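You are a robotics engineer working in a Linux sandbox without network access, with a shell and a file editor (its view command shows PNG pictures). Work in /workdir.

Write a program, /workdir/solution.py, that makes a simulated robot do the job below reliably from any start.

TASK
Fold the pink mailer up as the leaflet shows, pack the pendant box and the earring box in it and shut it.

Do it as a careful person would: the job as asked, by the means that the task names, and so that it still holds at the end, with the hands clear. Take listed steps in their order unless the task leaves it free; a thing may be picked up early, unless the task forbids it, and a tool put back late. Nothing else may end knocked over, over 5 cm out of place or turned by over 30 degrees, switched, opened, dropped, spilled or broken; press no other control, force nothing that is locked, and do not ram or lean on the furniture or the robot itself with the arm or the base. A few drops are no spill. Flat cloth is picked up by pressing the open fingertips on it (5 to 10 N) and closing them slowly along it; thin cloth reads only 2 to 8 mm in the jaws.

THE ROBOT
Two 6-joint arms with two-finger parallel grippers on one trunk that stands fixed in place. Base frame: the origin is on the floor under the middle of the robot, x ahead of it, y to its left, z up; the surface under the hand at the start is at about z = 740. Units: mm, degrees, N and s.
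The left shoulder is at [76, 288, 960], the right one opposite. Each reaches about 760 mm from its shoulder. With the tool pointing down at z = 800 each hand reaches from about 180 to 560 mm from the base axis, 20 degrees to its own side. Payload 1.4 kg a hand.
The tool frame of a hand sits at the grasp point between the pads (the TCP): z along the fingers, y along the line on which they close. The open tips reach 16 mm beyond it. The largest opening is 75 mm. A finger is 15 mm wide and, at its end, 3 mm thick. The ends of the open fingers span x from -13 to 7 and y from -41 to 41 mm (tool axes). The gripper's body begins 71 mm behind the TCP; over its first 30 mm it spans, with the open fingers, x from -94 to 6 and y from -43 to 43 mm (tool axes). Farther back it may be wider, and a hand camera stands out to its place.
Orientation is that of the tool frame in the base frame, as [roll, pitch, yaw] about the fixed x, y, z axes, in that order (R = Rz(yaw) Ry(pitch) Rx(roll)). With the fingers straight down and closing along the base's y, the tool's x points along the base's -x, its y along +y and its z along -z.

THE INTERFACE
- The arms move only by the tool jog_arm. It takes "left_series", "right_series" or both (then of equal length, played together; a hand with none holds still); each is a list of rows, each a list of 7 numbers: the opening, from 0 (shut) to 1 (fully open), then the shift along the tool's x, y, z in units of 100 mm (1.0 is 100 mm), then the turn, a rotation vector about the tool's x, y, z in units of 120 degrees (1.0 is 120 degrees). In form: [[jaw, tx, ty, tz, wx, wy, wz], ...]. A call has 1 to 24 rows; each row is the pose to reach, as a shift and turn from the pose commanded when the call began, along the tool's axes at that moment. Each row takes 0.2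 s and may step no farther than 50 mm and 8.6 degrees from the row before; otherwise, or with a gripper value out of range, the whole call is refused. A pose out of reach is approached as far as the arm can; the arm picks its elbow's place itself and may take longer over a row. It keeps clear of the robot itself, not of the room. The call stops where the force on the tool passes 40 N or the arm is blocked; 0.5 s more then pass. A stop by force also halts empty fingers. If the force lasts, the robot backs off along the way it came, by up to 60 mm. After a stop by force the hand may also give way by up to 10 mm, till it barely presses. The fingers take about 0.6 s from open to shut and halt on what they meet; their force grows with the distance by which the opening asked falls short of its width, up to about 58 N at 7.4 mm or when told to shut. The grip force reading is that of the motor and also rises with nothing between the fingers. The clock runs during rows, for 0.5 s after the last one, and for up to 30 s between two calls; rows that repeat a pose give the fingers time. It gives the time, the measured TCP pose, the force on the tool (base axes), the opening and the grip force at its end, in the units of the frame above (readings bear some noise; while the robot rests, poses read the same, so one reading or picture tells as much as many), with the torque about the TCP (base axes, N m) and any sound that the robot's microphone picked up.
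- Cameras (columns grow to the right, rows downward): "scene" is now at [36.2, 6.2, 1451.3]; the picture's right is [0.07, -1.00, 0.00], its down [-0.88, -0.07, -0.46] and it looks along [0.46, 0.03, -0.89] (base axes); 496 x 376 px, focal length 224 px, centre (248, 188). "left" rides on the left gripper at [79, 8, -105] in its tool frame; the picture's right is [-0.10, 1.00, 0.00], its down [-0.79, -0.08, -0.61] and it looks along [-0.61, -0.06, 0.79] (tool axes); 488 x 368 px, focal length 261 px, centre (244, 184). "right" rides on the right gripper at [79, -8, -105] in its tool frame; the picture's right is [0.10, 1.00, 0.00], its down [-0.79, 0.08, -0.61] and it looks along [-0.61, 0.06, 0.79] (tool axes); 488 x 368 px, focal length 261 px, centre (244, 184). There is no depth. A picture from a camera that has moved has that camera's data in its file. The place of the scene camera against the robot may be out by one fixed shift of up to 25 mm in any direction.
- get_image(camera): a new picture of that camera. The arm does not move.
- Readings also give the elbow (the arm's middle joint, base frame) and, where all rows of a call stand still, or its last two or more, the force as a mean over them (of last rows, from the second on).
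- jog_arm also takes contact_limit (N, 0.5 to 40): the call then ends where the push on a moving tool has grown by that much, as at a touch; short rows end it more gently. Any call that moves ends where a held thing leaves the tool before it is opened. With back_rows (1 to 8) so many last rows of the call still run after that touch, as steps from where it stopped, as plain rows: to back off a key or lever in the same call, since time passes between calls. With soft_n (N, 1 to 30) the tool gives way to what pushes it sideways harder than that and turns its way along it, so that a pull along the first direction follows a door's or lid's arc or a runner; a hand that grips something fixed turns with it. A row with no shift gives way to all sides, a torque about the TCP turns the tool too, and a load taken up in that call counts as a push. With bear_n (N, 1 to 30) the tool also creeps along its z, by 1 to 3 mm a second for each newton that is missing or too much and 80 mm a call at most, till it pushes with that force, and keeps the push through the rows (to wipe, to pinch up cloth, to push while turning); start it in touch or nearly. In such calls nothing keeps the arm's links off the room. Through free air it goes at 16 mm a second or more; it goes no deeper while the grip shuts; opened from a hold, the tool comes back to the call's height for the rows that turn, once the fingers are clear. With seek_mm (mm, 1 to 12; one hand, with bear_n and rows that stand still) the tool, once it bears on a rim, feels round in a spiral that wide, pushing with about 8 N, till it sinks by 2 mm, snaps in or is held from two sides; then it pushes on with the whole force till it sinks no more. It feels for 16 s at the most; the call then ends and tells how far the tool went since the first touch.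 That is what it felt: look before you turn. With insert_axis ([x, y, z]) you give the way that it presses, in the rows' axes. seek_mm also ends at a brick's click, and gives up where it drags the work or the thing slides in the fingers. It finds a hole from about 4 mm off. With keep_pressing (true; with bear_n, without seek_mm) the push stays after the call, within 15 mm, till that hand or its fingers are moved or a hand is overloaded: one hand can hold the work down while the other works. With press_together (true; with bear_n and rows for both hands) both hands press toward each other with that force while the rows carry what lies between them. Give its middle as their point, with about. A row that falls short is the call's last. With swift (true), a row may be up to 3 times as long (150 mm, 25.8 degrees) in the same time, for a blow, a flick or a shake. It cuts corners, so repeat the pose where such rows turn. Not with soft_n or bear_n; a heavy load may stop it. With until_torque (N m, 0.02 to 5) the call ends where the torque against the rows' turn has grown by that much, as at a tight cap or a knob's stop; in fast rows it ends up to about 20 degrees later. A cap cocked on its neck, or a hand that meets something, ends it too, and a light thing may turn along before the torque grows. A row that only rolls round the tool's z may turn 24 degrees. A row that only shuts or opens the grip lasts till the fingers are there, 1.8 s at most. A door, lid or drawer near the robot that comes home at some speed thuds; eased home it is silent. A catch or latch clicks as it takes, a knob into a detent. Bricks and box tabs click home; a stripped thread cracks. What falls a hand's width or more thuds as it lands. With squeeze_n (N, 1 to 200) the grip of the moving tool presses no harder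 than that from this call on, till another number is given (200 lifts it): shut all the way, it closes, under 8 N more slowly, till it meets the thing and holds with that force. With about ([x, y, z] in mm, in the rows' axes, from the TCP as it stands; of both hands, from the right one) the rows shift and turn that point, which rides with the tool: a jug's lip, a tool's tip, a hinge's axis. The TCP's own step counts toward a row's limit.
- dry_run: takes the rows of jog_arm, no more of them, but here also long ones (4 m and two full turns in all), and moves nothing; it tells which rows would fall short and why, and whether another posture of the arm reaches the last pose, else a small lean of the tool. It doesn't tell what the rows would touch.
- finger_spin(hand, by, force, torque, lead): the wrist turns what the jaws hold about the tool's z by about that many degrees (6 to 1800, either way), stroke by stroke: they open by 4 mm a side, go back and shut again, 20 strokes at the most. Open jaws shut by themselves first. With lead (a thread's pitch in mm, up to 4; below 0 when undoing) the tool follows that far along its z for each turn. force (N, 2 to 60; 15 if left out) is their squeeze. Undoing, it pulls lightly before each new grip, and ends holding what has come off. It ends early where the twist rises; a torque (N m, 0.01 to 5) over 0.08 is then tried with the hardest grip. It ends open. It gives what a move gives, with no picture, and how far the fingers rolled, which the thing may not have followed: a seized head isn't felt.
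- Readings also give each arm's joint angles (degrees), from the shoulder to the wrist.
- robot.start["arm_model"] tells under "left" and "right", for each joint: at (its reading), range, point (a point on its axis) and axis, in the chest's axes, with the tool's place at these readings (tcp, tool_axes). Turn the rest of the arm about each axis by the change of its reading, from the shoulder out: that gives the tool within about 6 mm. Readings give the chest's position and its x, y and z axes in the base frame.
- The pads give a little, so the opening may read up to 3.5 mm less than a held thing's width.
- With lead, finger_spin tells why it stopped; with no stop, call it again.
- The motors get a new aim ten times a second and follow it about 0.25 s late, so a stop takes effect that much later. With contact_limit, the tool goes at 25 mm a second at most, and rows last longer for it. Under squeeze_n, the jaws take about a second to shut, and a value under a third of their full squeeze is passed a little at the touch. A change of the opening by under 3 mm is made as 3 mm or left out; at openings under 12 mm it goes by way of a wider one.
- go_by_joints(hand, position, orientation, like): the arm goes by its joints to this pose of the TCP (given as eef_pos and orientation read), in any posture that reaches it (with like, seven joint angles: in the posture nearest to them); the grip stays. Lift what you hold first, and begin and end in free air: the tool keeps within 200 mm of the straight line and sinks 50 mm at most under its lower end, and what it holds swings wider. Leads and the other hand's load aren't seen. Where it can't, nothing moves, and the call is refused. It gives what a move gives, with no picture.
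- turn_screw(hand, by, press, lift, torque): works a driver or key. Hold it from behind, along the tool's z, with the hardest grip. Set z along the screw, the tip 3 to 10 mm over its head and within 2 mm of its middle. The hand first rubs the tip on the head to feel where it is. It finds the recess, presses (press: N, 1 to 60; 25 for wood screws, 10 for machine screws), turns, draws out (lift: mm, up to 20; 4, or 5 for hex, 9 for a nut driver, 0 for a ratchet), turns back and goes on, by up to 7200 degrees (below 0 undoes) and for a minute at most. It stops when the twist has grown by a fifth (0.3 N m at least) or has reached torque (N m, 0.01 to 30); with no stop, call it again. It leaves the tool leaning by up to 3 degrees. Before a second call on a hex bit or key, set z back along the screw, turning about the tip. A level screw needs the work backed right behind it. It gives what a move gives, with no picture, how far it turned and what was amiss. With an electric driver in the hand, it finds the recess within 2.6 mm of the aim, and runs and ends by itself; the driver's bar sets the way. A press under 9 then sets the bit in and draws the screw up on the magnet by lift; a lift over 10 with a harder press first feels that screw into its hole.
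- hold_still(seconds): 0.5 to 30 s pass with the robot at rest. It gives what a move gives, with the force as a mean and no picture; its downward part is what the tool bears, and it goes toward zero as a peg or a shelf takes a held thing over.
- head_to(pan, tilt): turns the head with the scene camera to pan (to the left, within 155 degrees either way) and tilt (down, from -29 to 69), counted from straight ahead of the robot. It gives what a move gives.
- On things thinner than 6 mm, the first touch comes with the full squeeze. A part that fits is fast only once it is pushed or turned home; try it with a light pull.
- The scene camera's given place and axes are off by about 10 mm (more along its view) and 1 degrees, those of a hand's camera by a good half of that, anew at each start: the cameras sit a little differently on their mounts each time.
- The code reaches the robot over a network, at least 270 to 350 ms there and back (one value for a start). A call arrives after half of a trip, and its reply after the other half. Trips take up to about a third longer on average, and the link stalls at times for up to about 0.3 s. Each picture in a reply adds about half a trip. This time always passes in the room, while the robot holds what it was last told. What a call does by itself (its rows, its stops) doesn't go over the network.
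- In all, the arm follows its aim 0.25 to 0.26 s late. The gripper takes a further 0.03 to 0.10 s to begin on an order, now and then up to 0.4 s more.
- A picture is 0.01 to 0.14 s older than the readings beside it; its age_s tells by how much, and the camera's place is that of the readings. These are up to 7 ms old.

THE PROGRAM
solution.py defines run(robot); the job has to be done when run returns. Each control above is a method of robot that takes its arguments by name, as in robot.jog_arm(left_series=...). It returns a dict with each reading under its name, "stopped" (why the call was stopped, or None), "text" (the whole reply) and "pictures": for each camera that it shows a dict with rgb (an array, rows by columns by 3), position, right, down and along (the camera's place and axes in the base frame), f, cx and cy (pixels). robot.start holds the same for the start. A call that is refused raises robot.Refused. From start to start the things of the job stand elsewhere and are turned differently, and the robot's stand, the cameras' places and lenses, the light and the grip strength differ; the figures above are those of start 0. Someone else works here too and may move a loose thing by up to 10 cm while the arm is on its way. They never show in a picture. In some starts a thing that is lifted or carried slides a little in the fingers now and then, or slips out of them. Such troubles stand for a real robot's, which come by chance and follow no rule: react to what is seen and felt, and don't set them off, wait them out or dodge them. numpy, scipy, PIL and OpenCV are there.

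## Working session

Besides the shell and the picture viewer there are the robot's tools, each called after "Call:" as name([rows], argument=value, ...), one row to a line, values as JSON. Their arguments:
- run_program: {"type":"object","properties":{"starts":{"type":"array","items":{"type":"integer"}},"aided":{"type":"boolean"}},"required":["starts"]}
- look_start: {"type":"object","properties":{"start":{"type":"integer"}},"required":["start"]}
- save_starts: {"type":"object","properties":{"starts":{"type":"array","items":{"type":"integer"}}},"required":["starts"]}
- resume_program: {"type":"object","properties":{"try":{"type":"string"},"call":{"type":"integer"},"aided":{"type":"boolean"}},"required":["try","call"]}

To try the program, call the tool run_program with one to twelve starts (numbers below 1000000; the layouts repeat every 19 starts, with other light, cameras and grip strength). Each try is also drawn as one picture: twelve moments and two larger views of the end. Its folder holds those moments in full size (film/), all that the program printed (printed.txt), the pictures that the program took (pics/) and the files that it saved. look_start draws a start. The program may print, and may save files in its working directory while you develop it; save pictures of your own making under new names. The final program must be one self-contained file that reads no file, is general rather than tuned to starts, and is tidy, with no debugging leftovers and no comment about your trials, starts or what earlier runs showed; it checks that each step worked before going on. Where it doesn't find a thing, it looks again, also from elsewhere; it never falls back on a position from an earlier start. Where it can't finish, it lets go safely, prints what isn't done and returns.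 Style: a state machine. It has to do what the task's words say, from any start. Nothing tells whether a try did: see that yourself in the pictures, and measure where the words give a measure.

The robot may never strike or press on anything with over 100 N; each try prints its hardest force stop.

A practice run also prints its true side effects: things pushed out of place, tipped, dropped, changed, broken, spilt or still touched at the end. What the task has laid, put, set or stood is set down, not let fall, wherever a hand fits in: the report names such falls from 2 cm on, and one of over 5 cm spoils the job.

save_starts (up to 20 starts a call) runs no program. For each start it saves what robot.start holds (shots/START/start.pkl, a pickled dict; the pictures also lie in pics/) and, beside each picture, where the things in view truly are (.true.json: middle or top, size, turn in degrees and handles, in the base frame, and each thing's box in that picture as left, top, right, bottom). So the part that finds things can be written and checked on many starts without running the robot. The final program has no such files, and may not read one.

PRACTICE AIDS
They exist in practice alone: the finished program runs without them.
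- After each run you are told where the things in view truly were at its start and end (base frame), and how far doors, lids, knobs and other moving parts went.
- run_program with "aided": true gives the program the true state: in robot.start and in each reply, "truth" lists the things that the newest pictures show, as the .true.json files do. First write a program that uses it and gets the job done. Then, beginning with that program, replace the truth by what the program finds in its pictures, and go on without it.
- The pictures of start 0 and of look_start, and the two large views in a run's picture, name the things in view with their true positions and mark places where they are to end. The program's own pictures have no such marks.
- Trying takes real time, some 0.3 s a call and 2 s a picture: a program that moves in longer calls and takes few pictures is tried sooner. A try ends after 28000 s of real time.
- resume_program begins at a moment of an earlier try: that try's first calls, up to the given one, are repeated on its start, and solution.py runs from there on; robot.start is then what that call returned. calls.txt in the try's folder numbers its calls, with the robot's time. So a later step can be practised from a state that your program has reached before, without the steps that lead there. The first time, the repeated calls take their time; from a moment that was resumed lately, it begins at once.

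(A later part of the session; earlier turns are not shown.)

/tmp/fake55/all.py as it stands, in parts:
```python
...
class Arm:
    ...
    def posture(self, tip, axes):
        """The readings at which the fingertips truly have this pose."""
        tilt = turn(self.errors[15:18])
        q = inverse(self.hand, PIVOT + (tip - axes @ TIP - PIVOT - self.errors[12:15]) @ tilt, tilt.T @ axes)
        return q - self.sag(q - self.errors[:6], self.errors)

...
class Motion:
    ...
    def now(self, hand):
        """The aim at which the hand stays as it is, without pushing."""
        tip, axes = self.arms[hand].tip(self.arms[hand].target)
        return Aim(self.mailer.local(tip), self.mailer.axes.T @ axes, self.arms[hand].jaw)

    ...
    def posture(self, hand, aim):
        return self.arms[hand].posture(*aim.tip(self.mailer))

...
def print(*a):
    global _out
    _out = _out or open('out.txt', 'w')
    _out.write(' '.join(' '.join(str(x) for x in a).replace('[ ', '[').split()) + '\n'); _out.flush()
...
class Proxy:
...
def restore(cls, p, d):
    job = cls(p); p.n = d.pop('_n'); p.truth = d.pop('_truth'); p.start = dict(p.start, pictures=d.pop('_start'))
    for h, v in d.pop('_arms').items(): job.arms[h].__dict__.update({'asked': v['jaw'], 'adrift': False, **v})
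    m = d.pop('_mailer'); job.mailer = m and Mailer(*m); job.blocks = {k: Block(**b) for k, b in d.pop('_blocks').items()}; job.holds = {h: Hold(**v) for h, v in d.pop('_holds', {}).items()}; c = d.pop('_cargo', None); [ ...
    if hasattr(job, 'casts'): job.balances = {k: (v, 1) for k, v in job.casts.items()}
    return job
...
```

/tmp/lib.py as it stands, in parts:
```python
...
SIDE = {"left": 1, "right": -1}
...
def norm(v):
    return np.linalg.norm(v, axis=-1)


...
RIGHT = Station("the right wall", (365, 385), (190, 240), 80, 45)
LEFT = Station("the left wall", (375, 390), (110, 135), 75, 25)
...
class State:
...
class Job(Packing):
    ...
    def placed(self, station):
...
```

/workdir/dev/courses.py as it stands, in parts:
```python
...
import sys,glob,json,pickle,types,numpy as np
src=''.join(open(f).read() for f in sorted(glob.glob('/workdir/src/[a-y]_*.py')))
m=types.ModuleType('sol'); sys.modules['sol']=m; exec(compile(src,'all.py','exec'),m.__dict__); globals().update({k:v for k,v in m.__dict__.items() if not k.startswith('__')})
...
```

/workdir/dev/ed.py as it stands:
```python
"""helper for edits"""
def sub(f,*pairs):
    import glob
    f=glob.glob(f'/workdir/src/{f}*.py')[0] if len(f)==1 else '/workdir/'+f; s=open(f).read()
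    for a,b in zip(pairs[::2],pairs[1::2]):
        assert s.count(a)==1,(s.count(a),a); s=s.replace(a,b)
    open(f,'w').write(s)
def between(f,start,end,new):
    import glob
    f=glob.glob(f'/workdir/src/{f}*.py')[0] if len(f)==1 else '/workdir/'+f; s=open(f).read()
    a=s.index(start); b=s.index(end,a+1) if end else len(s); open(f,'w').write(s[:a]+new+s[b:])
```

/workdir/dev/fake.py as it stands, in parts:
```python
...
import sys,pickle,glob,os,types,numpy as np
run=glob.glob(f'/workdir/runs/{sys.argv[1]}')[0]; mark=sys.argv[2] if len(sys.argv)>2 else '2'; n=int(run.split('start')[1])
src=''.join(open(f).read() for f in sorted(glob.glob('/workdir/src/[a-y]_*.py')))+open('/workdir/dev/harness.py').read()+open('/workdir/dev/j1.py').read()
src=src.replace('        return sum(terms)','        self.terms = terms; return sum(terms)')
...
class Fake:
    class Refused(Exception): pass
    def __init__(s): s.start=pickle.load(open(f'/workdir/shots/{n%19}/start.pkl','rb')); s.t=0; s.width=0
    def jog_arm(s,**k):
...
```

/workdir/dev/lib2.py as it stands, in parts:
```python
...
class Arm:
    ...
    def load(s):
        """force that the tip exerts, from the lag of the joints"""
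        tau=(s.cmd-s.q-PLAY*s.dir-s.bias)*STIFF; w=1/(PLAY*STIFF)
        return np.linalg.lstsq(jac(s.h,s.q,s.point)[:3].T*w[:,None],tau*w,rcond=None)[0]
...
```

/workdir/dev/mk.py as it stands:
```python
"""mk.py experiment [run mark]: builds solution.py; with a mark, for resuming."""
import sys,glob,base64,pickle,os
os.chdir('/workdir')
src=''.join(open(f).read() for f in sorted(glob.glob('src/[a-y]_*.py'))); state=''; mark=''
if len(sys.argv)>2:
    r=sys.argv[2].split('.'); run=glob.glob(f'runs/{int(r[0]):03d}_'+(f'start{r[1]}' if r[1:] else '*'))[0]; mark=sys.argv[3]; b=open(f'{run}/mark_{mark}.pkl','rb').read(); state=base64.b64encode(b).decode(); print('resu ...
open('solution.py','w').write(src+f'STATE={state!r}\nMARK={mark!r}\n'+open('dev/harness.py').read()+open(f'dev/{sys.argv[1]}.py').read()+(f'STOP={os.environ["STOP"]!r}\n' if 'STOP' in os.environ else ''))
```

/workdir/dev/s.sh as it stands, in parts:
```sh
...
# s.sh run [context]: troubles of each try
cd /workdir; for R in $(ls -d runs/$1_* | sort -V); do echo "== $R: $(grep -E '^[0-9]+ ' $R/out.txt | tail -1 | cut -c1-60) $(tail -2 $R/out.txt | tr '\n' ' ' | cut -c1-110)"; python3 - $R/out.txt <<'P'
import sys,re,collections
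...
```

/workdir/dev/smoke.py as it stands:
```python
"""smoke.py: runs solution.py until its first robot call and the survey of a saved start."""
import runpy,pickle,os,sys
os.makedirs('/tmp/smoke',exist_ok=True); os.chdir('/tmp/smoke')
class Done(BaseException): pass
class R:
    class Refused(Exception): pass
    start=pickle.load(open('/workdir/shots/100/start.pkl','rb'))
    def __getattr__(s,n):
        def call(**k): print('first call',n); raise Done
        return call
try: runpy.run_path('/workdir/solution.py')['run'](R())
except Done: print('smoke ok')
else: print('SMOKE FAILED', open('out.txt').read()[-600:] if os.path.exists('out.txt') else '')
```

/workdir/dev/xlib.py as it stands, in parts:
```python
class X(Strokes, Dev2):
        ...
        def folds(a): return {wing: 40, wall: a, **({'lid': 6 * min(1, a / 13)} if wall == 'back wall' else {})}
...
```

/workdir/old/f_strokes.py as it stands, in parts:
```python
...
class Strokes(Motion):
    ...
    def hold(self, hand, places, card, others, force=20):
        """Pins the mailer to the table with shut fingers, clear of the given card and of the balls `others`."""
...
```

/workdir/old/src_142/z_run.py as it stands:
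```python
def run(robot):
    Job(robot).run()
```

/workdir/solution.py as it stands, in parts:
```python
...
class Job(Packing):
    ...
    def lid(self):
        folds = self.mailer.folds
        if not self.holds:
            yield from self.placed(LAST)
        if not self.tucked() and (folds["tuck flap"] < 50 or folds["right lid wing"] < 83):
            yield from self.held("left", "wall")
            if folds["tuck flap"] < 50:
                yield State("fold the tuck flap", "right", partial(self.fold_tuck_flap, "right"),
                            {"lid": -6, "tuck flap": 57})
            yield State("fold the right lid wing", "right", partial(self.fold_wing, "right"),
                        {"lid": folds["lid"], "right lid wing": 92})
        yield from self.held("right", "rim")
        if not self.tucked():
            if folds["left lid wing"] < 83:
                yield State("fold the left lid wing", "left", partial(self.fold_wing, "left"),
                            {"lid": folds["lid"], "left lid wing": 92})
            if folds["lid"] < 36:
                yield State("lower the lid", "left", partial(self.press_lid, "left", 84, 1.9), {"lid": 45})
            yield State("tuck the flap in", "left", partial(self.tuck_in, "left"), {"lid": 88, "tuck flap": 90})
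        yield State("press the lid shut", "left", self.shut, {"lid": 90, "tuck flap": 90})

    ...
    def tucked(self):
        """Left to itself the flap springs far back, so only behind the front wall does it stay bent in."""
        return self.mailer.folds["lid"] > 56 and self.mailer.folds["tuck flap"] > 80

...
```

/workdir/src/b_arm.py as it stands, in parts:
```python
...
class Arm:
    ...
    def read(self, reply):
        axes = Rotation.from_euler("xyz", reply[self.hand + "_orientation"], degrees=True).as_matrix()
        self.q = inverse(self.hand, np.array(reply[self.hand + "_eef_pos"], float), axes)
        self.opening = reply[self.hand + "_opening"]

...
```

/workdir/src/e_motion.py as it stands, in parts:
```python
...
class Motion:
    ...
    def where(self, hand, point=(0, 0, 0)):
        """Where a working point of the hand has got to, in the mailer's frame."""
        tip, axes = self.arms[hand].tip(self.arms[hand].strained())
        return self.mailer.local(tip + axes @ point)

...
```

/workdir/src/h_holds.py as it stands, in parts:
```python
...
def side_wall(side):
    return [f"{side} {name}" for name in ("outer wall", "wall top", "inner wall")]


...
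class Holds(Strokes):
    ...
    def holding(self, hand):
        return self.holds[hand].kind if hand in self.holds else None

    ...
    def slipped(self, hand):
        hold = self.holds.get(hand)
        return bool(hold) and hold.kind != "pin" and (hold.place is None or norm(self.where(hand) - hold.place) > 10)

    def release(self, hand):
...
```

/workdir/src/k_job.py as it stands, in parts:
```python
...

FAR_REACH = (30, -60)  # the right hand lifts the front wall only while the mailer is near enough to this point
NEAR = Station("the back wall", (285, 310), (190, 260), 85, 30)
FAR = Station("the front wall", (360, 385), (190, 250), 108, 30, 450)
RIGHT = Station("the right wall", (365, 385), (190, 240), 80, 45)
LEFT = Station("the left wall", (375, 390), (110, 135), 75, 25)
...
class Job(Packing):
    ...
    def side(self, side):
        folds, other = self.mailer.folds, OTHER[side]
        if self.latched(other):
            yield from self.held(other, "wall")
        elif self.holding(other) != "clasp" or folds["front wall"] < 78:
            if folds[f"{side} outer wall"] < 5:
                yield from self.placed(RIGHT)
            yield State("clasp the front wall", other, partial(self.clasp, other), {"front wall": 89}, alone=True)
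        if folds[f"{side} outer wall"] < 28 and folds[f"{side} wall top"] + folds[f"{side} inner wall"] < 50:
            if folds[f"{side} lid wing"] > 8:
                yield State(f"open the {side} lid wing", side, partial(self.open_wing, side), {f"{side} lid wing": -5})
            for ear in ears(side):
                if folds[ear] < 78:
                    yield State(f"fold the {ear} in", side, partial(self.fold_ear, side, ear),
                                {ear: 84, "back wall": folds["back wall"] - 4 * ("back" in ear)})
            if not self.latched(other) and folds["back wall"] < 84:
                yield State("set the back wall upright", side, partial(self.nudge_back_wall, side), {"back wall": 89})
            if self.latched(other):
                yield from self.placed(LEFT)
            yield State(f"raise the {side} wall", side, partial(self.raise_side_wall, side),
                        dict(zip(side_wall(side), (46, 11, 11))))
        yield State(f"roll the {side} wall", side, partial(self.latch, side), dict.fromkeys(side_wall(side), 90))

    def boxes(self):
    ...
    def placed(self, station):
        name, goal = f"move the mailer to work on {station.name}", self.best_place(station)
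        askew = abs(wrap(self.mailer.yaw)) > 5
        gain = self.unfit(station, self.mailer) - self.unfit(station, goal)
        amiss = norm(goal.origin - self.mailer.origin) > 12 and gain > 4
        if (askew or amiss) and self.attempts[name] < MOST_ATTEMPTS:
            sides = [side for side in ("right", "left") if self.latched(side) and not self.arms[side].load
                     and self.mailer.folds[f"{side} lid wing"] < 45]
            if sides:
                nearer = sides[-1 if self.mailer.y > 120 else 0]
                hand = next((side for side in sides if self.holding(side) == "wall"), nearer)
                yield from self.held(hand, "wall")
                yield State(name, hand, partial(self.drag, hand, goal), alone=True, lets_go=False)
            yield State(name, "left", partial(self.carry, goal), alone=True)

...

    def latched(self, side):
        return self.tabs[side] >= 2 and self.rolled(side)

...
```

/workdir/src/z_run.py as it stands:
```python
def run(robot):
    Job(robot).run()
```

```bash
cd /workdir && grep -c "loosen" runs/1[2-4]*_*/out.txt | grep -v ":0" | sed 's/runs\///; s/\/out.txt//' | tr '\n' ' '; echo; grep -h -A1 "loosen" runs/1[2-4]*_*/out.txt | grep "hold off" | cut -c1-60 | tr '\n' ';'; echo; python3 - <<'E'
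import glob,re,numpy as np
for f in sorted(glob.glob('/workdir/runs/1[34]*_*/out.txt')):
    v=[np.array(m.split(),float) for m in re.findall(r'hold off \w+ clasp \[(.*?)\]',open(f).read())]
    if v:
        b=max(v,key=np.linalg.norm)
        if np.linalg.norm(b)>8: print(f.split('/')[3],b,end='; ')
E
sed -n 137,212p src/i_folds.py; sed -n 35,77p src/g_strokes.py
```

```text
129_start35:1 149_start88:3 149_start90:1 
hold off right wall [1.3 3.2 9.6];hold off left clasp [9.9 -3. -0. ];hold off left clasp [10.5 -3.6 -0. ];hold off left clasp [9.2 -4.4 0.1];
132_start41 [ 6.7  4.8 -0.3]; 132_start46 [12.1  0.9  0.4]; 132_start47 [10.5  2.5 -0.5]; 133_start45 [14.6  2.4 -0.3]; 133_start46 [ 8.   0.7 -0.8]; 133_start50 [14.2 -0.5 -0.4]; 134_start61 [9.3 1.2 0. ]; 136_start62 [11.9  0.9  0.1]; 136_start69 [ 8.9  0.6 -0.4]; 142_start202 [ 8.1  2.2 -0.3]; 142_start75 [ 7.9  4.3 -0.5]; 142_start76 [ 9.2  0.1 -0.3]; 142_start77 [ 9.9  0.7 -0.5]; 142_start78 [ 8.9  4.1 -0. ]; 142_start81 [11.7  4.4 -0.4]; 142_start82 [12.7 -3.6 -0.1]; 149_start100 [12.6  2.4 -0.4]; 149_start101 [ 9.2  0.3 -0.6]; 149_start119 [ 9.5  2.6 -0. ]; 149_start84 [13.2  5.3 -0.1]; 149_start87 [-8.1 -0.4  0.1]; 149_start88 [13.3 -1.6 -0.7]; 149_start96 [10.3  1.6 -0.3];     def on_side_wall(self, side, x, outer, rolled, radius, lean, out, jaw, force, finger):
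        """An aim with the inner face of one finger on the inner wall, `radius` mm from its crease."""
        s, folds = SIDE[side], dict(zip(side_wall(side), (outer, rolled / 2, rolled / 2)))
        axes, shift = self.mailer.folded(folds).frames[f"{side} inner wall"]
        return Aim(shift + axes @ vec(x, s * (INNER_HINGE + radius), 0), turn(-s * out * EX) @ tool(180, lean, 180),
                   jaw, force * axes[:, 2], vec(2, finger * s * jaw / 2, 0), folds)

    def raise_side_wall(self, hand):
        """While the other hand lifts the mailer a little, slips a finger under the side wall, and then raises it."""
        other, options = OTHER[hand], []
        stages = (12, 22, 0, 52), (30, 24, .3, 50), (50, 24, .6, 44), (70, 24, 1, 36), (90, 26, 1, 30), (90, 55, 1, 26)
        for x, lean in itertools.product((-10, 0), (20, 26, 32, 38)):
            under = self.on_side_wall(hand, x, 0, 0, 46, 0, 52, 44, 0, 1).moved(8 * EZ)
            options.append([under.moved(28 * SIDE[hand] * EY), under]
                           + [self.on_side_wall(hand, x, outer, rolled, 44, share * lean, out, 26, .8, 1)
                              for outer, rolled, share, out in stages])
        aims = self.best(hand, options, side_wall(hand) + ears(hand))
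        self.approach(hand, aims[0].moved(20 * EZ), aims[0])
        held = self.now(other)
        self.move(least=3, **{other: [held, held.moved(22 * EZ)]})
        self.settle(other, 2)
        self.move(step=8, **{hand: aims[1:2]})
        self.move(least=3, **{other: [held, held.pushing(self.holds[other].force)]})
        self.move(step=10, **{hand: aims[2:]})
        self.move(**{hand: [aim.slack() for aim in (aims[-2], aims[-3], aims[-3].drawn_back(45))]})

    def roll_side_wall(self, hand, from_above):
        """Rolls the inner wall over the ears between the open jaws, unless it lies there, and squeezes it in."""
        s, names, options = SIDE[hand], side_wall(hand), []
        outer, top, inner = (self.mailer.folds[name] for name in names)
        rolled, done = min(top + inner, 50), dict.fromkeys(names, 90)
        stages = ((min(outer, 70) - 12, rolled, 20, 0), (min(outer, 70) + 10, rolled, 20, .8), (90, rolled + 12, 15, 1),
                  (90, 65, 8, 1.7), (90, 90, 0, 2), (90, 112, 0, 2), (90, 135, 0, 2))
        for x, lean in itertools.product((-10, 0, 8), (24, 30, 36, 42)):
            astride = Aim(vec(x, s * WALL_MIDDLE, 32), tool(180, lean, 180), 70, point=2 * EX, folds=done)
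            rolling = [self.on_side_wall(hand, x, a, b, 42, lean, out, 74, force, -1) for a, b, out, force in stages]
            low = replace(astride, place=vec(x, s * WALL_MIDDLE, 18), jaw=56, point=0 * EX, force=-15 * EZ)
            options.append(([astride.drawn_back(65)] if from_above else rolling) + [astride, low])
        *aims, low = self.best(hand, options, names + ears(hand))
        low = low.slack()
        self.approach(hand, aims[0], within=3)
        self.move(step=7, **{hand: aims[1:]})
        self.grip(hand, 0, 16)
        self.grip(hand, 56)
        self.move(step=5, **{hand: [low]})
        if DOUBLE_WALL[0] < self.grip(hand, 0) < DOUBLE_WALL[1]:
            return self.seat_tabs(hand, replace(low, jaw=0), from_above)
        self.grip(hand, 70)
        self.move(**{hand: [low.drawn_back(75, jaw=70)]})

    def seat_tabs(self, hand, aim, stays):
        """The jaws hold the tabs over their slots. With the squeeze eased they slide down, and drag the tabs in.

        If they are not both in by then, and the wall stays rolled by itself, a press on its top drives them home.
        """
        clicks = self.clicks
        for squeeze, force in ((5, 21), (8, 26), (11, 30)):
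            down = aim.moved(-8 * EZ, force=-force * EZ)
            self.grip(hand, 0, squeeze)
            self.move(least=8, **{hand: [down, down]})
            self.move(least=3, **{hand: [down.slack()]})
            if self.clicks >= clicks + 2:
                break
            self.grip(hand, 16)
            self.move(least=2, **{hand: [aim.moved(3 * EZ, jaw=16)]})
            self.grip(hand, 0)
        self.grip(hand, 30)
        self.move(**{hand: [aim.drawn_back(75, jaw=30)]})
        if self.clicks < clicks + 2 and (stays or self.clicks > clicks):
            top = Aim(vec(0, aim.place[1], WALL_TOP + 1), aim.axes, 3, point=corner(aim.axes, -EZ) * EX)
            self.move(least=3, **{hand: [top.moved(14 * EZ)]})
            self.settle(hand, 1.5)
            self.move(least=3, **{hand: [top.pushing(-3 * EZ), top.pushing(-16 * EZ)]})
            self.move(least=3, **{hand: [top, top.moved(15 * EZ)]})

    # -- the lid
    def postures(self, hand, places, axes, points):
        tips = places - np.einsum("...ij,...j->...i", axes, np.asarray(points, float))
        return self.arms[hand].posture(self.mailer.world(tips), self.mailer.axes @ axes)

    def cost(self, hand, postures, jaw, force, mailer, touched, others=None):
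        """How cramped each posture is, among the card, the other things, and the balls `others` or the other arm."""
        arm, other, chain = self.arms[hand], self.arms[OTHER[hand]], Chain(hand, postures)
        others = other.outline(other.q, other.jaw) if others is None else others
        push = chain.torques(chain.tcp + chain.axes @ TIP, force @ self.mailer.axes.T)
        commands, untouched = postures + (1 / STIFFNESS + FLEX) * push, standing(mailer, touched)
        around = np.concatenate([ROBOT_BODY, *self.things.values()])
        terms = [3 * lacking(np.minimum(joint_margin(postures), joint_margin(commands) + 5), 16),
                 lacking(arm.headroom(postures, jaw)[1], 20),
                 lacking(np.min(arm.clearance(postures, jaw, around), 0), 30),
                 lacking(np.min(arm.clearance(postures, jaw, others), 0) - 25, 40),
                 lacking(arm.clearance(postures, jaw, mailer.outline())[1], 26)]
        if len(untouched):
            terms.append(lacking(arm.clearance(postures, jaw, untouched)[0], 14))
        if np.any(force):
            terms.append(3 * lacking(arm.clearance(commands, jaw, ROBOT_BODY).min(0) + 10, 20))
            terms.append(5 * (norm(Chain(hand, commands).tcp - chain.tcp) / MOST_LEAD) ** 4)
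        return sum(terms)

    def best(self, hand, options, touched=(), others=None, bias=0):
        """Of several lists of aims, the one that leaves the most room."""
        costs = np.zeros((len(options), len(options[0])))
        for k, aims in enumerate(zip(*options)):
            places, axes, points, jaws, forces = (np.array([getattr(aim, key) for aim in aims], float)
                                                  for key in ("place", "axes", "point", "jaw", "force"))
            postures = self.postures(hand, places, axes, points)
            able = (joint_margin(postures) > 3) & np.isfinite(costs).all(1)
            costs[~able, k] = np.inf
            if able.any():
                costs[able, k] = self.cost(hand, postures[able], jaws.max(), forces[able],
                                           self.mailer.folded(aims[0].folds), touched, others)
        chosen = np.argmin(costs.sum(1) + bias)
        self.accept(hand, costs[chosen])
        return options[chosen]

    def accept(self, hand, costs):
        if max(costs) > MOST_COST:
            raise Trouble(f"the {hand} hand has no room for its stroke")
```

```bash
cd /workdir && cat > dev/reach.py <<'E'
"""reach.py run mark method: worst planning cost of a stroke over mailer places."""
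import sys,pickle,glob,os,types,numpy as np
run=glob.glob(f'/workdir/runs/{sys.argv[1]}')[0]; n=int(run.split('start')[1])
src=''.join(open(f).read() for f in sorted(glob.glob('/workdir/src/[a-y]_*.py')))+open('/workdir/dev/harness.py').read()
m=types.ModuleType('sol'); sys.modules['sol']=m; exec(compile(src,'all.py','exec'),m.__dict__); globals().update({k:v for k,v in m.__dict__.items() if not k.startswith('__') and k not in ('run','print')})
class R:
    class Refused(Exception): pass
    start=pickle.load(open(f'/workdir/shots/{n%19}/start.pkl','rb'))
class Got(Exception): pass
class F(Job):
    def accept(s,hand,costs): raise Got(max(costs))
p=Proxy(R(),0); job=restore(F,p,pickle.load(open(f'{run}/mark_{sys.argv[2]}.pkl','rb'))); job.things={}
held={h:job.now(h) for h in job.holds}; xs=range(340,461,15); yaw=float(os.environ.get('YAW',0))
print('y\\x',*['%4d'%x for x in xs])
for y in eval(os.environ.get('YS','range(160,281,30)')):
    row=[]
    for x in xs:
        job.mailer=replace(job.mailer,x=x,y=y,yaw=yaw)
        for h,a in held.items(): job.arms[h].q=job.arms[h].target=job.posture(h,a)
        try: eval('job.'+sys.argv[3])
        except Got as g: row.append('%4d'%min(g.args[0],999))
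    print(y,*row)
E
grep -n "MOST_COST =" src/*.py; python3 dev/reach.py 149_start88 20 "roll_side_wall('right',False)"; YAW=-3 python3 dev/reach.py 149_start88 20 "roll_side_wall('right',False)";  python3 dev/reach.py 149_start88 19 "raise_side_wall('right')"; grep -h -A3 "move the mailer to work on the right wall" runs/14[29]_*/out.txt | grep -o "at \[[^]]*\]" | tr '\n' ' '; echo; grep -h -B1 "roll the right wall \[" runs/14[29]_*/out.txt | grep -o "at \[[^]]*\]" | tr '\n' ' '
```

```text
src/g_strokes.py:5:MOST_COST = 150
y\x  340  355  370  385  400  415  430  445  460
160   53   33   32   33   33   33   33   33   33
190   51   33   33   33   33   33   33   33   33
220   47   33   33   33   33   33   34   37   41
250   44   35   34   35   38   41   60  999  999
280   48   69  999  999  999  999  999  999  999
y\x  340  355  370  385  400  415  430  445  460
160   61   37   32   33   33   33   33   33   33
190   50   37   32   33   33   33   33   33   33
220   49   37   32   33   33   33   34   38   42
250   53   39   34   36   39   49  999  999  999
280  999  999  999  999  999  999  999  999  999
y\x  340  355  370  385  400  415  430  445  460
160   26   24   22   22   22   22   22   22   22
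190   26   24   22   22   22   22   22   22   22
220   26   24   22   22   22   22   22   22   22
250   26   24   22   22   22   22   22   22   22
280   27   24   22   22   22   22   23   23   32
at [393. 250. 1.] at [413. 188. -0.] at [394. 196. 0.] at [394. 248. -0.] 
at [395. 253. 2.] at [382. 203. -3.] at [380. 199. -3.] at [380. 186. 1.] at [386. 218. -1.] at [379. 197. 2.] at [389. 202. -2.] at [386. 193. -0.] at [386. 202. -1.] at [383. 202. 1.] at [371. 199. 2.] at [414. 191. -1.] at [374. 206. 4.] at [425. 154. 3.] at [396. 198. 0.] at [373. 204. 1.] at [392. 205. -1.] at [384. 189. 1.] at [425. 255. -2.] at [425. 256. -2.] at [425. 256. -2.] at [421. 258. -3.] at [387. 197. -2.] at [392. 201. -2.] at [380. 197. -0.] 
```

```bash
cd /workdir && cp -r src old/src_149 && python3 - <<'E'
exec(open('dev/ed.py').read())
sub('h','''        return bool(hold) and hold.kind != "pin" and (hold.place is None or norm(self.where(hand) - hold.place) > 10)
''','''        if not hold or hold.kind == "pin":
            return False
        return hold.place is None or norm(self.where(hand) - hold.place) > (22 if hold.kind == "clasp" else 10)
''')
sub('k','''FAR_REACH = (30, -60)  # the right hand lifts the front wall only while the mailer is near enough to this point''',
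'''FAR_REACH = (30, -60)  # the right hand's strokes are only possible while the mailer is near enough to this point''',
'''(190, 240), 80, 45)''','''(190, 240), 80, 45, 478)''',
'''        yield State(f"roll the {side} wall", side, partial(self.latch, side), dict.fromkeys(side_wall(side), 90))
''','''        if self.attempts[roll := f"roll the {side} wall"]:
            yield from self.placed(LEFT if self.latched(other) else RIGHT)
        yield State(roll, side, partial(self.latch, side), dict.fromkeys(side_wall(side), 90))
''',
'''            if sides:
                nearer = sides[-1 if self.mailer.y > 120 else 0]
                hand = next((side for side in sides if self.holding(side) == "wall"), nearer)
                yield from self.held(hand, "wall")
                yield State(name, hand, partial(self.drag, hand, goal), alone=True, lets_go=False)
''','''            hand = next(filter(self.clasps, SIDE), None)
            if sides:
                nearer = sides[-1 if self.mailer.y > 120 else 0]
                hand = next((side for side in sides if self.holding(side) == "wall"), nearer)
                yield from self.held(hand, "wall")
            if hand:
                yield State(name, hand, partial(self.drag, hand, goal), alone=True, lets_go=False)
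''',
'''        elif self.holding(other) != "clasp" or folds["front wall"] < 78:''','''        elif not self.clasps(other):''',
'''    def latched(self, side):''','''    def clasps(self, hand):
        return self.holding(hand) == "clasp" and self.mailer.folds["front wall"] >= 78

    def latched(self, side):''')
E
STOP='pack the' python3 dev/mk.py j1 149.88 20; sed -n '/^35 hold the left wall/,/^41 /p;' runs/149_start90/out.txt | cut -c1-200 | head -5;  grep -n -B9 -A14 "TEXT 588" runs/149_start90/out.txt | cut -c1-230
```

```text
resume 149_start88 call 387
35 hold the left wall [call 570 t 1372 cpu 90]
grip l 8.8
TEXT 588 stopped in row 6 (left hand): the arm was blocked; the commanded pose []
left q [21. 16. 0. 143. -26. 103. 16.] from [21. 16. 143. -25. 103. 16.] to [20. 21. 147. -8. 102. 15.] at [425.5, 190.9, 813.5] F [-0.2, 0.1, 1.8] rows 6
!! ['take_wall', 'bear_down', 'bear_down', 'move', 'move', 'jog']
113-grip r 5.7
114-look 0.000/29 0.000/40 at [414. 111. 2.] off [-1.6 2. -0.3] L=-6 tf=58(55) lw=-2 rw=101(97)
115-33 hold the right rim [call 536 t 1310 cpu 88]
116-glance 0.001/40 at [419. 115. 0.] off [-3.6 0.6 2.3]
117-34 fold the left lid wing [call 547 t 1330 cpu 88]
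118-grip l 6.7
119-look 0.000/39 0.000/41 at [423. 117. -2.] off [1.7 1.1 -0.6] L=-4 tf=49 lw=100 rw=97
120-35 hold the left wall [call 570 t 1372 cpu 90]
121-grip l 8.8
122:TEXT 588 stopped in row 6 (left hand): the arm was blocked; the commanded pose []
123-left q [21. 16. 0. 143. -26. 103. 16.] from [21. 16. 143. -25. 103. 16.] to [20. 21. 147. -8. 102. 15.] at [425.5, 190.9, 813.5] F [-0.2, 0.1, 1.8] rows 6
124-!! ['take_wall', 'bear_down', 'bear_down', 'move', 'move', 'jog']
125-Could not hold the left wall: an arm stopped: stopped in row 6 (left hand): the arm was blocked; the commanded pose is now the measured one.
126-relocate 0.000/29 at [456. 110. -1.] off [1.5 -0.5 0.9]
127-look 0.000/28 at [453. 113. -2.] off [-2.5 3.4 -0.1] L=-3 tf=49 lw=100(97) rw=97
128-36 loosen the left hand's slipped hold [call 591 t 1406 cpu 91]
129-resync l [0.2 -0.7 0.3 -1.2 1. 0.1]
130-look 0.000/39 at [451. 110. -1.] off [-2.7 2.1 -1. ] L=-2 tf=52(49) lw=102(97) rw=97
131-37 move the mailer to work on the lid [call 597 t 1419 cpu 92]
132-look 0.000/38 0.000/34 at [420. 110. 1.] off [-1. 1.6 -0.3] L=-6 tf=53(49) lw=102(97) rw=95
133-38 hold the right rim [call 616 t 1459 cpu 94]
134-glance 0.001/45 at [420. 112. 1.] off [-0.8 3.9 -0.2]
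135-39 lower the lid [call 623 t 1475 cpu 94]
136-lag -4.0
```

Call:
resume_program(try="149_start88", call=387, aided=true)

```text
start 88: the program ran to its end; ended at 1263 s after 121 calls; force stops 0; side effects: mailer right side is still touched; mailer right inner is still touched; picture: runs/150_start88/film.png
truly, at the start (base frame, mm): pink mailer middle [290.0, 248.0, 741.0], turned -66.0 degrees; pendant box middle [371.0, -163.0, 757.0], turned -172.0 degrees; pink mailer inside top [293.0, 249.0, 743.0], turned -66.0 degrees; earring box middle [357.0, -59.0, 757.0], turned -172.0 degrees; pink mailer left outer wall middle [242.0, 358.0, 741.0], turned to -0.0 degrees (shut 90.0, open 0.0); pink mailer back wall middle [368.0, 282.0, 741.0], turned to -0.0 degrees (shut 90.0, open 0.0); pink mailer left back ear middle [323.0, 381.0, 741.0], turned to 0.0 degrees (shut 90.0, open 0.0); pink mailer left wall top middle [228.0, 390.0, 741.0], turned to 0.0 degrees (shut 90.0, open 0.0); pink mailer front wall middle [212.0, 214.0, 741.0], turned to 0.0 degrees (shut 90.0, open 0.0); pink mailer left inner wall middle [214.0, 421.0, 741.0], turned to 0.0 degrees (shut 90.0, open 0.0); pink mailer left lid wing middle [405.0, 407.0, 741.0], turned to 0.0 degrees (shut 90.0, open 0.0); pink mailer lid middle [445.0, 316.0, 741.0], turned to -0.0 degrees (shut 90.0, open 0.0); pink mailer right back ear middle [410.0, 182.0, 741.0], turned to 0.0 degrees (shut 90.0, open 0.0); pink mailer right outer wall middle [338.0, 138.0, 741.0], turned to -0.0 degrees (shut 90.0, open 0.0); pink mailer right front ear middle [256.0, 114.0, 741.0], turned to -0.0 degrees (shut 90.0, open 0.0); pink mailer right wall top middle [352.0, 106.0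, 741.0], turned to 0.0 degrees (shut 90.0, open 0.0)
truly, at the end (base frame, mm): pink mailer middle [438.0, 117.0, 742.0], turned -91.0 degrees; pendant box middle [371.0, -163.0, 757.0], turned -172.0 degrees; pink mailer inside top [442.0, 116.0, 743.0], turned -91.0 degrees; earring box middle [357.0, -59.0, 757.0], turned -172.0 degrees; pink mailer right front ear middle [406.0, 32.0, 772.0], turned to 89.5 degrees (shut 90.0, open 0.0); pink mailer right wall top middle [437.0, 31.0, 805.0], turned to 84.0 degrees (shut 90.0, open 0.0); pink mailer right inner wall middle [437.0, 35.0, 774.0], turned to 96.4 degrees (shut 90.0, open 0.0); pink mailer right outer wall middle [437.0, 28.0, 773.0], turned to 89.6 degrees (shut 90.0, open 0.0); pink mailer right back ear middle [467.0, 31.0, 772.0], turned to 89.5 degrees (shut 90.0, open 0.0); pink mailer left wall top middle [439.0, 202.0, 805.0], turned to 83.1 degrees (shut 90.0, open 0.0); pink mailer left lid wing middle [496.0, 216.0, 858.0], turned to -2.8 degrees (shut 90.0, open 0.0); pink mailer front wall middle [383.0, 117.0, 773.0], turned to 89.3 degrees (shut 90.0, open 0.0); pink mailer left outer wall middle [439.0, 205.0, 774.0], turned to 89.6 degrees (shut 90.0, open 0.0); pink mailer left inner wall middle [439.0, 198.0, 775.0], turned to 96.2 degrees (shut 90.0, open 0.0); pink mailer right lid wing middle [492.0, 15.0, 857.0], turned to 0.2 degrees (shut 90.0, open 0.0); pink mailer back wall middle [492.0, 116.0, 773.0], turned to 89.3 degrees (shut 90.0, open 0.0)
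truly, parts that move: pink mailer left outer wall turns from 90 (shut) to 0 (open) degrees: -0 at the start, -0 to 90.4 on the way, 89.6 at the end; pink mailer back wall turns from 90 (shut) to 0 (open) degrees: -0 at the start, -0.1 to 161.5 on the way, 89.3 at the end; pink mailer left back ear turns from 90 (shut) to 0 (open) degrees: 0 at the start, -74.9 to 170.7 on the way, 89.5 at the end; pink mailer left wall top turns from 90 (shut) to 0 (open) degrees: 0 at the start, -0.1 to 99.1 on the way, 83.1 at the end; pink mailer front wall turns from 90 (shut) to 0 (open) degrees: 0 at the start, 0 to 89.5 on the way, 89.3 at the end; pink mailer left inner wall turns from 90 (shut) to 0 (open) degrees: 0 at the start, -0.1 to 107.8 on the way, 96.2 at the end; pink mailer left lid wing turns from 90 (shut) to 0 (open) degrees: 0 at the start, -24.1 to 44 on the way, -2.8 at the end; pink mailer lid turns from 90 (shut) to 0 (open) degrees: -0 at the start, -8.9 to 6.2 on the way, -0.6 at the end
```

```bash
cd /workdir && cut -c1-190 runs/150_start88/out.txt | grep -v "^grip\|^lag\|^hold off"
```

```text
20 roll the right wall [call 387 t 962 cpu 1]
plan r cost [ 0 0 3 999 999 999 999 999 999]
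!! ['latch', 'roll_side_wall', 'best', 'accept', 'accept']
Could not roll the right wall: the right hand has no room for its stroke.
relocate 0.000/30 at [425. 255. -2.] off [2.7 3.3 0.2]
look 0.000/70 0.000/58 at [425. 255. -2.] off [2.5 3.1 0.2] fw=87 bw=85 lbe=-35 lw=18 rfe=84 rbe=87(83) row=47 rwt=10(17) riw=10(1)
21 move the mailer to work on the right wall [call 392 t 970 cpu 6]
look 0.002/44 0.000/29 at [380. 195. -1.] off [0.4 4.7 -0.3] fw=84 bw=85 lbe=-35 lw=18 rfe=84 rbe=87 row=46 rwt=10(17) riw=11(1)
22 roll the right wall [call 400 t 991 cpu 7]
plan r cost [4 0 4 14 32 35 30 33 30]
glance 0.001/49 at [380. 194. -1.] off [0.8 4. -0.5]
SOUND 411 heard: click, click {}
press [-6.3 -85.1 12.1] 21.0 [-1.0, -1.9, 17.8]
look 0.000/49 0.000/48 at [382. 192. -1.] off [2.8 2.4 -0.3] fw=87 bw=88 lbe=-33 lw=18 rfe=80(89) rbe=81 row=88 rwt=90(83) riw=90(96)
23 hold the right wall [call 418 t 1036 cpu 8]
24 open the left lid wing [call 428 t 1054 cpu 8]
look 0.000/60 0.000/66 at [380. 187. -1.] off [0.4 -2.3 0. ] fw=86 bw=88 lbe=-34 lw=-5
25 fold the left back ear in [call 441 t 1086 cpu 12]
look 0.001/90 0.000/39 at [382. 188. -2.] off [2.5 -1. -0.6] fw=88 bw=88 lbe=92 lw=-5
26 fold the left front ear in [call 452 t 1123 cpu 17]
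look 0.000/89 0.000/80 at [381. 187. -1.] off [1.8 -1.9 -0.2] fw=89 bw=88 lfe=88 lbe=90 lw=-5
27 move the mailer to work on the left wall [call 462 t 1154 cpu 22]
look 0.000/76 0.000/83 at [384. 110. 1.] off [3.1 -1.6 -0.4] fw=90 bw=88 lfe=91 lbe=93 lw=-4
28 raise the left wall [call 470 t 1171 cpu 23]
look 0.000/80 0.000/37 at [389. 112. -0.] off [2.8 0.2 -0.1] fw=90 bw=87 lfe=90 lbe=93 lw=-4 low=46 lwt=11(18) liw=9(1)
29 roll the left wall [call 485 t 1201 cpu 26]
glance 0.000/42 at [389. 110. -0.] off [2.9 -1.8 0.3]
SOUND 496 heard: click, click {}
press [-1.2 79.7 7.5] 21.0 [1.5, -0.5, 17.0]
look 0.000/65 at [389. 107. -0.] off [1.6 -3.6 -0. ] fw=92(89) bw=87(89) lfe=90 lbe=93 lw=-4 low=90 lwt=90(83) liw=90(96)
30 move the mailer to work on the lid [call 502 t 1246 cpu 27]
look 0.000/43 at [431. 112. -0.] off [2.5 -2. -0.5] lw=-4
31 pack the pendant box [call 508 t 1262 cpu 27]
STOPPED
END cpu 26 wall 228 calls 508
```

```bash
cd /workdir && python3 - <<'E'
import glob,re,collections
A=collections.defaultdict(list)
for f in sorted(glob.glob('/workdir/runs/1[2-4]*_*/out.txt')):
    st=None
    for l in open(f):
        m=re.match(r'\d+ ([a-z ]+) \[',l)
        if m: st=m[1]
        m=re.match(r'look.* tf=(\d+)(?:\((\d+)\))?',l)
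        if m and st in('fold the tuck flap','fold the right lid wing','fold the left lid wing','lower the lid'): A[st].append((int(m[1]),int(m[2] or m[1])))
for k,v in A.items(): print(k,len(v),'est',sorted(a for a,b in v)[:8],sorted(a for a,b in v)[len(v)//2],'true',sorted(b for a,b in v)[:8],sorted(b for a,b in v)[len(v)//2])
E
sed -n 214,306p src/i_folds.py
```

```text
fold the tuck flap 69 est [55, 56, 57, 58, 59, 60, 60, 60] 63 true [55, 55, 56, 56, 56, 56, 57, 57] 61
fold the right lid wing 67 est [55, 57, 58, 60, 60, 60, 60, 60] 64 true [51, 52, 55, 55, 55, 56, 56, 56] 60
fold the left lid wing 68 est [49, 49, 50, 50, 50, 50, 50, 51] 55 true [48, 49, 49, 50, 50, 50, 50, 50] 54
lower the lid 67 est [50, 50, 50, 51, 51, 51, 51, 52] 54 true [50, 50, 50, 51, 51, 51, 51, 52] 54
    def fold_tuck_flap(self, hand):
        """Grips the tuck flap from the side, and folds it over while it pulls the lid back against it."""
        s, name, depth, options = SIDE[hand], "tuck flap", 26, []
        axes, shift = self.mailer.frames[name]
        start = np.array([self.mailer.folds["lid"], self.mailer.folds[name]])
        stages = [(*(start + share * ((-33, 138) - start)), 4.5 * min(1, .3 + 1.5 * share))
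                  for share in np.linspace(0, 1, 10)[1:]] + [(-20, 95, 1.5), (-10, 62, 0)]
        for skew, flip in itertools.product((0, 8, 16, 24, 32), (1, -1)):
            y, z = flip * EZ, vec(-sin(skew), -s * cos(skew), 0)
            aim = Aim(shift + axes @ vec(TUCK_HINGE + 33, s * (72.8 - depth), CARD / 2),
                      axes @ np.column_stack([np.cross(y, z), y, z]), 30)
            options.append([aim.drawn_back(depth + 20), aim] + [
                replace(self.riding(aim, name, {}, {"lid": lid, name: tuck}), jaw=0,
                        force=-force * self.mailer.folded({"lid": lid}).frames["lid"][0][:, 2])
                for lid, tuck, force in stages])
        aims = self.best(hand, options, [name, "lid", f"{hand} lid wing"])
        self.approach(hand, aims[0])
        self.move(step=8, **{hand: aims[1:2]})
        self.grip(hand, 0)
        self.move(**{hand: aims[2:]})
        self.move(least=3, **{hand: [replace(aims[-1], jaw=30), aims[-1].drawn_back(depth + 25, jaw=30)]})

    def fold_wing(self, hand):
        """Folds a lid wing over with one finger, and then pinches it flat on the lid to set its crease."""
        s, wing, options = SIDE[hand], f"{hand} lid wing", []
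        start, lid = min(self.mailer.folds[wing], 60), self.mailer.folds["lid"]
        stages = [(start - 28, 0, 0), (start, 0, 0)]
        stages += [(angle, 1.8 + .4 * (angle > 100), np.interp(angle, (42, 125), (7, -2)))
                   for angle in np.linspace(start + 20, 125, 6)]
        for lean, camera, spin in itertools.product((38, 46, 54, 62, 70, 78), (-90, 90), (0, -15, 15)):
            axes, aims = turn(spin * s * EZ) @ tool(camera, lean, 90 * s), []
            for angle, force, give in stages:
                mark = self.mark_on(wing, angle, (167, s * (WING_HINGE + 40)), folds={"lid": lid + give})
                jaw = 74 if angle < 120 else 66
                point = vec(2, -np.sign(axes[0, 1]) * (jaw / 2 + np.interp(angle, (0, 60, 110), (6, 2, 0))), 0)
                aims.append(Aim(mark.place, axes, jaw, force * mark.way, point))
            pinch = Aim(self.mailer.place("lid", (166, s * 46, 4)), tool(camera, lean, 90 * s), 50, point=2 * EX)
            options.append(aims + [pinch, replace(pinch, jaw=6)])
        aims = self.best(hand, options, [wing, "lid"])[:-1]
        self.approach(hand, aims[0], within=2.5)
        self.drive(hand, aims[1:6])
        self.drive(hand, aims[6:])
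        self.grip(hand, 0, 20)
        self.move(least=2, **{hand: [replace(aims[-1], jaw=0)]})
        self.grip(hand, 66)
        self.move(step=8, **{hand: [aim.slack() for aim in aims[-2:-5:-1] + [aims[-4].drawn_back(50)]]})

    def press_lid(self, hand, angle, force):
        start, point = self.mailer.folds["lid"], (205, SIDE[hand] * 10)
        angles = np.linspace(min(start + 13, angle - 3), angle, 4)
        marks = [self.mark_on("lid", start, point).ahead(12)] + [self.mark_on("lid", a, point, 190) for a in angles]
        return self.push(hand, marks[:-1] + [replace(marks[-1], force=force)], ["lid", "tuck flap"], 1)

    def spanning(self, y, axes, lid, tuck, behind, ahead, press, push):
        """An aim with one fingertip on the lid and the other on the tuck flap, so many mm from their crease."""
        folds = {"lid": lid, "tuck flap": tuck}
        mailer = self.mailer.folded(folds)
        back = mailer.place("lid", (TUCK_HINGE - behind, y, 0))
        front = mailer.place("tuck flap", (TUCK_HINGE + ahead, y, 0))
        slope = turn(-atan2(back[2] - front[2], back[0] - front[0]) * EY)
        force, axes = mailer.frames["lid"][0] @ vec(-push, 0, press), slope @ axes
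        return Aim((back + front) / 2, axes, norm(back - front), force, corner(axes, slope @ -EZ) * EX, folds)

    def by_one_finger(self, aim, finger, name, folds, point, force=0):
        """The aim with only its front finger (-1) or its rear one (1) on a panel, at a point of the flat blank."""
        axes, shift = self.mailer.folded(folds).frames[name]
        tip = aim.point + finger * np.sign(aim.axes[0, 1]) * aim.jaw / 2 * EY
        return Aim(shift + axes @ point, aim.axes, aim.jaw, force * axes[:, 2], tip, folds)

    def tuck_in(self, hand):
        """Spans the lid and the tuck flap with the jaws, bends the flap in and lowers it behind the front wall."""
        s, lid, tuck, options = SIDE[hand], self.mailer.folds["lid"], self.mailer.folds["tuck flap"], []
        level = max(lid + 8, 84 - tuck / 2)
        stages = [(level, tuck + 5, 35, 43, 1, .5), (level - 2, 86, 34, 39, 1, 3), (47, 106, 33, 36, .3, 3.5),
                  (46, 122, 32, 33, .3, 3.5), (58, 122, 32, 32, 1.2, 3), (70, 122, 30, 30, 1.6, 1.5)]
        for camera, lean, y in itertools.product((90, -90), (0, 12, 24, 36), (0, 20 * s)):
            aims = [self.spanning(y, tool(camera, lean, 90 * s), *stage) for stage in stages]
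            onto = [replace(self.by_one_finger(aims[0], -1, "tuck flap", {"lid": angle}, (TUCK_HINGE + 43, y, 0)),
                            folds={}) for angle in (lid - 12, lid)]
            down = [self.by_one_finger(replace(aims[-1], jaw=jaw, axes=turn(back * EY) @ aims[-1].axes), 1, "lid",
                                       {"lid": angle, "tuck flap": 90}, (TUCK_HINGE - 30, y, 0), force)
                    for jaw, back, angle, force in ((46, 10, 72, 2), (60, 25, 76, 2.5), (60, 25, 90, 5))]
            options.append(onto + aims + down)
        aims = self.best(hand, options, ["lid", "tuck flap", "front wall"])
        self.approach(hand, aims[0])
        self.move(step=6, **{hand: aims[1:3]})
        self.grip(hand, aims[2].jaw, 15)
        for aim in aims[3:6]:
            self.insist(12, 3, 3, **{hand: aim})
        self.move(step=3, least=5, **{hand: aims[6:]})
        self.move(step=8, least=3, **{hand: [aims[-1].slack(), aims[-1].slack().moved(45 * EZ)]})
```

```bash
cd /workdir && python3 - <<'E'
exec(open('dev/ed.py').read())
sub('k','''        if not self.tucked() and (folds["tuck flap"] < 50 or folds["right lid wing"] < 83):
            yield from self.held("left", "wall")
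            if folds["tuck flap"] < 50:
''','''        wing_open = folds["right lid wing"] < 83
        flap_open = folds["tuck flap"] < (50 if wing_open else 44)  # it goes on springing back after its fold
        if not self.tucked() and (flap_open or wing_open):
            yield from self.held("left", "wall")
            if flap_open:
''')
E
cat src/[a-y]_*.py src/z_run.py > solution.py && python3 dev/smoke.py && awk 'length>120' solution.py | head; python3 -m pyflakes solution.py 2>/dev/null | head; diff old/final_143.py solution.py; cp solution.py old/final_151.py; cp -r src old/src_151; md5sum solution.py
```

```text
first call jog_arm
smoke ok
1603c1603,1605
<         return bool(hold) and hold.kind != "pin" and (hold.place is None or norm(self.where(hand) - hold.place) > 10)
---
>         if not hold or hold.kind == "pin":
>             return False
>         return hold.place is None or norm(self.where(hand) - hold.place) > (22 if hold.kind == "clasp" else 10)
1713c1715,1718
<         self.move(step=6, **both(lambda a, s: [a.moved(12 * s * EY, force=-press * EZ)]))
---
>         self.move(**both(lambda a, s: [a.moved((0, 7 * s, 5))]))  # fingers that slide far stick, then jump the edge
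>         for hand in SIDE:
>             self.settle(hand, 1.5)
>         self.move(least=3, **both(lambda a, s: [a.moved(7 * s * EY, force=-press * EZ)]))
1714a1720,1721
>         if sum(SIDE[hand] * (aim.place - self.where(hand, aim.point))[1] for hand, aim in aims.items()) > 40:
>             raise Trouble("a fingertip has slipped over the card's edge")
2235c2242
< FAR_REACH = (30, -60)  # the right hand lifts the front wall only while the mailer is near enough to this point
---
> FAR_REACH = (30, -60)  # the right hand's strokes are only possible while the mailer is near enough to this point
2238c2245
< RIGHT = Station("the right wall", (365, 385), (190, 240), 80, 45)
---
> RIGHT = Station("the right wall", (365, 385), (190, 240), 80, 45, 478)
2384c2391
<         elif self.holding(other) != "clasp" or folds["front wall"] < 78:
---
>         elif not self.clasps(other):
2401c2408,2410
<         yield State(f"roll the {side} wall", side, partial(self.latch, side), dict.fromkeys(side_wall(side), 90))
---
>         if self.attempts[roll := f"roll the {side} wall"]:
>             yield from self.placed(LEFT if self.latched(other) else RIGHT)
>         yield State(roll, side, partial(self.latch, side), dict.fromkeys(side_wall(side), 90))
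2419c2428,2430
<         if not self.tucked() and (folds["tuck flap"] < 50 or folds["right lid wing"] < 83):
---
>         wing_open = folds["right lid wing"] < 83
>         flap_open = folds["tuck flap"] < (50 if wing_open else 44)  # it goes on springing back after its fold
>         if not self.tucked() and (flap_open or wing_open):
2421c2432
<             if folds["tuck flap"] < 50:
---
>             if flap_open:
2449a2461
>             hand = next(filter(self.clasps, SIDE), None)
2453a2466
>             if hand:
2469a2483,2485
> 
>     def clasps(self, hand):
>         return self.holding(hand) == "clasp" and self.mailer.folds["front wall"] >= 78
8d4d4824925b79d26e8e0617c7f25f74  solution.py
```

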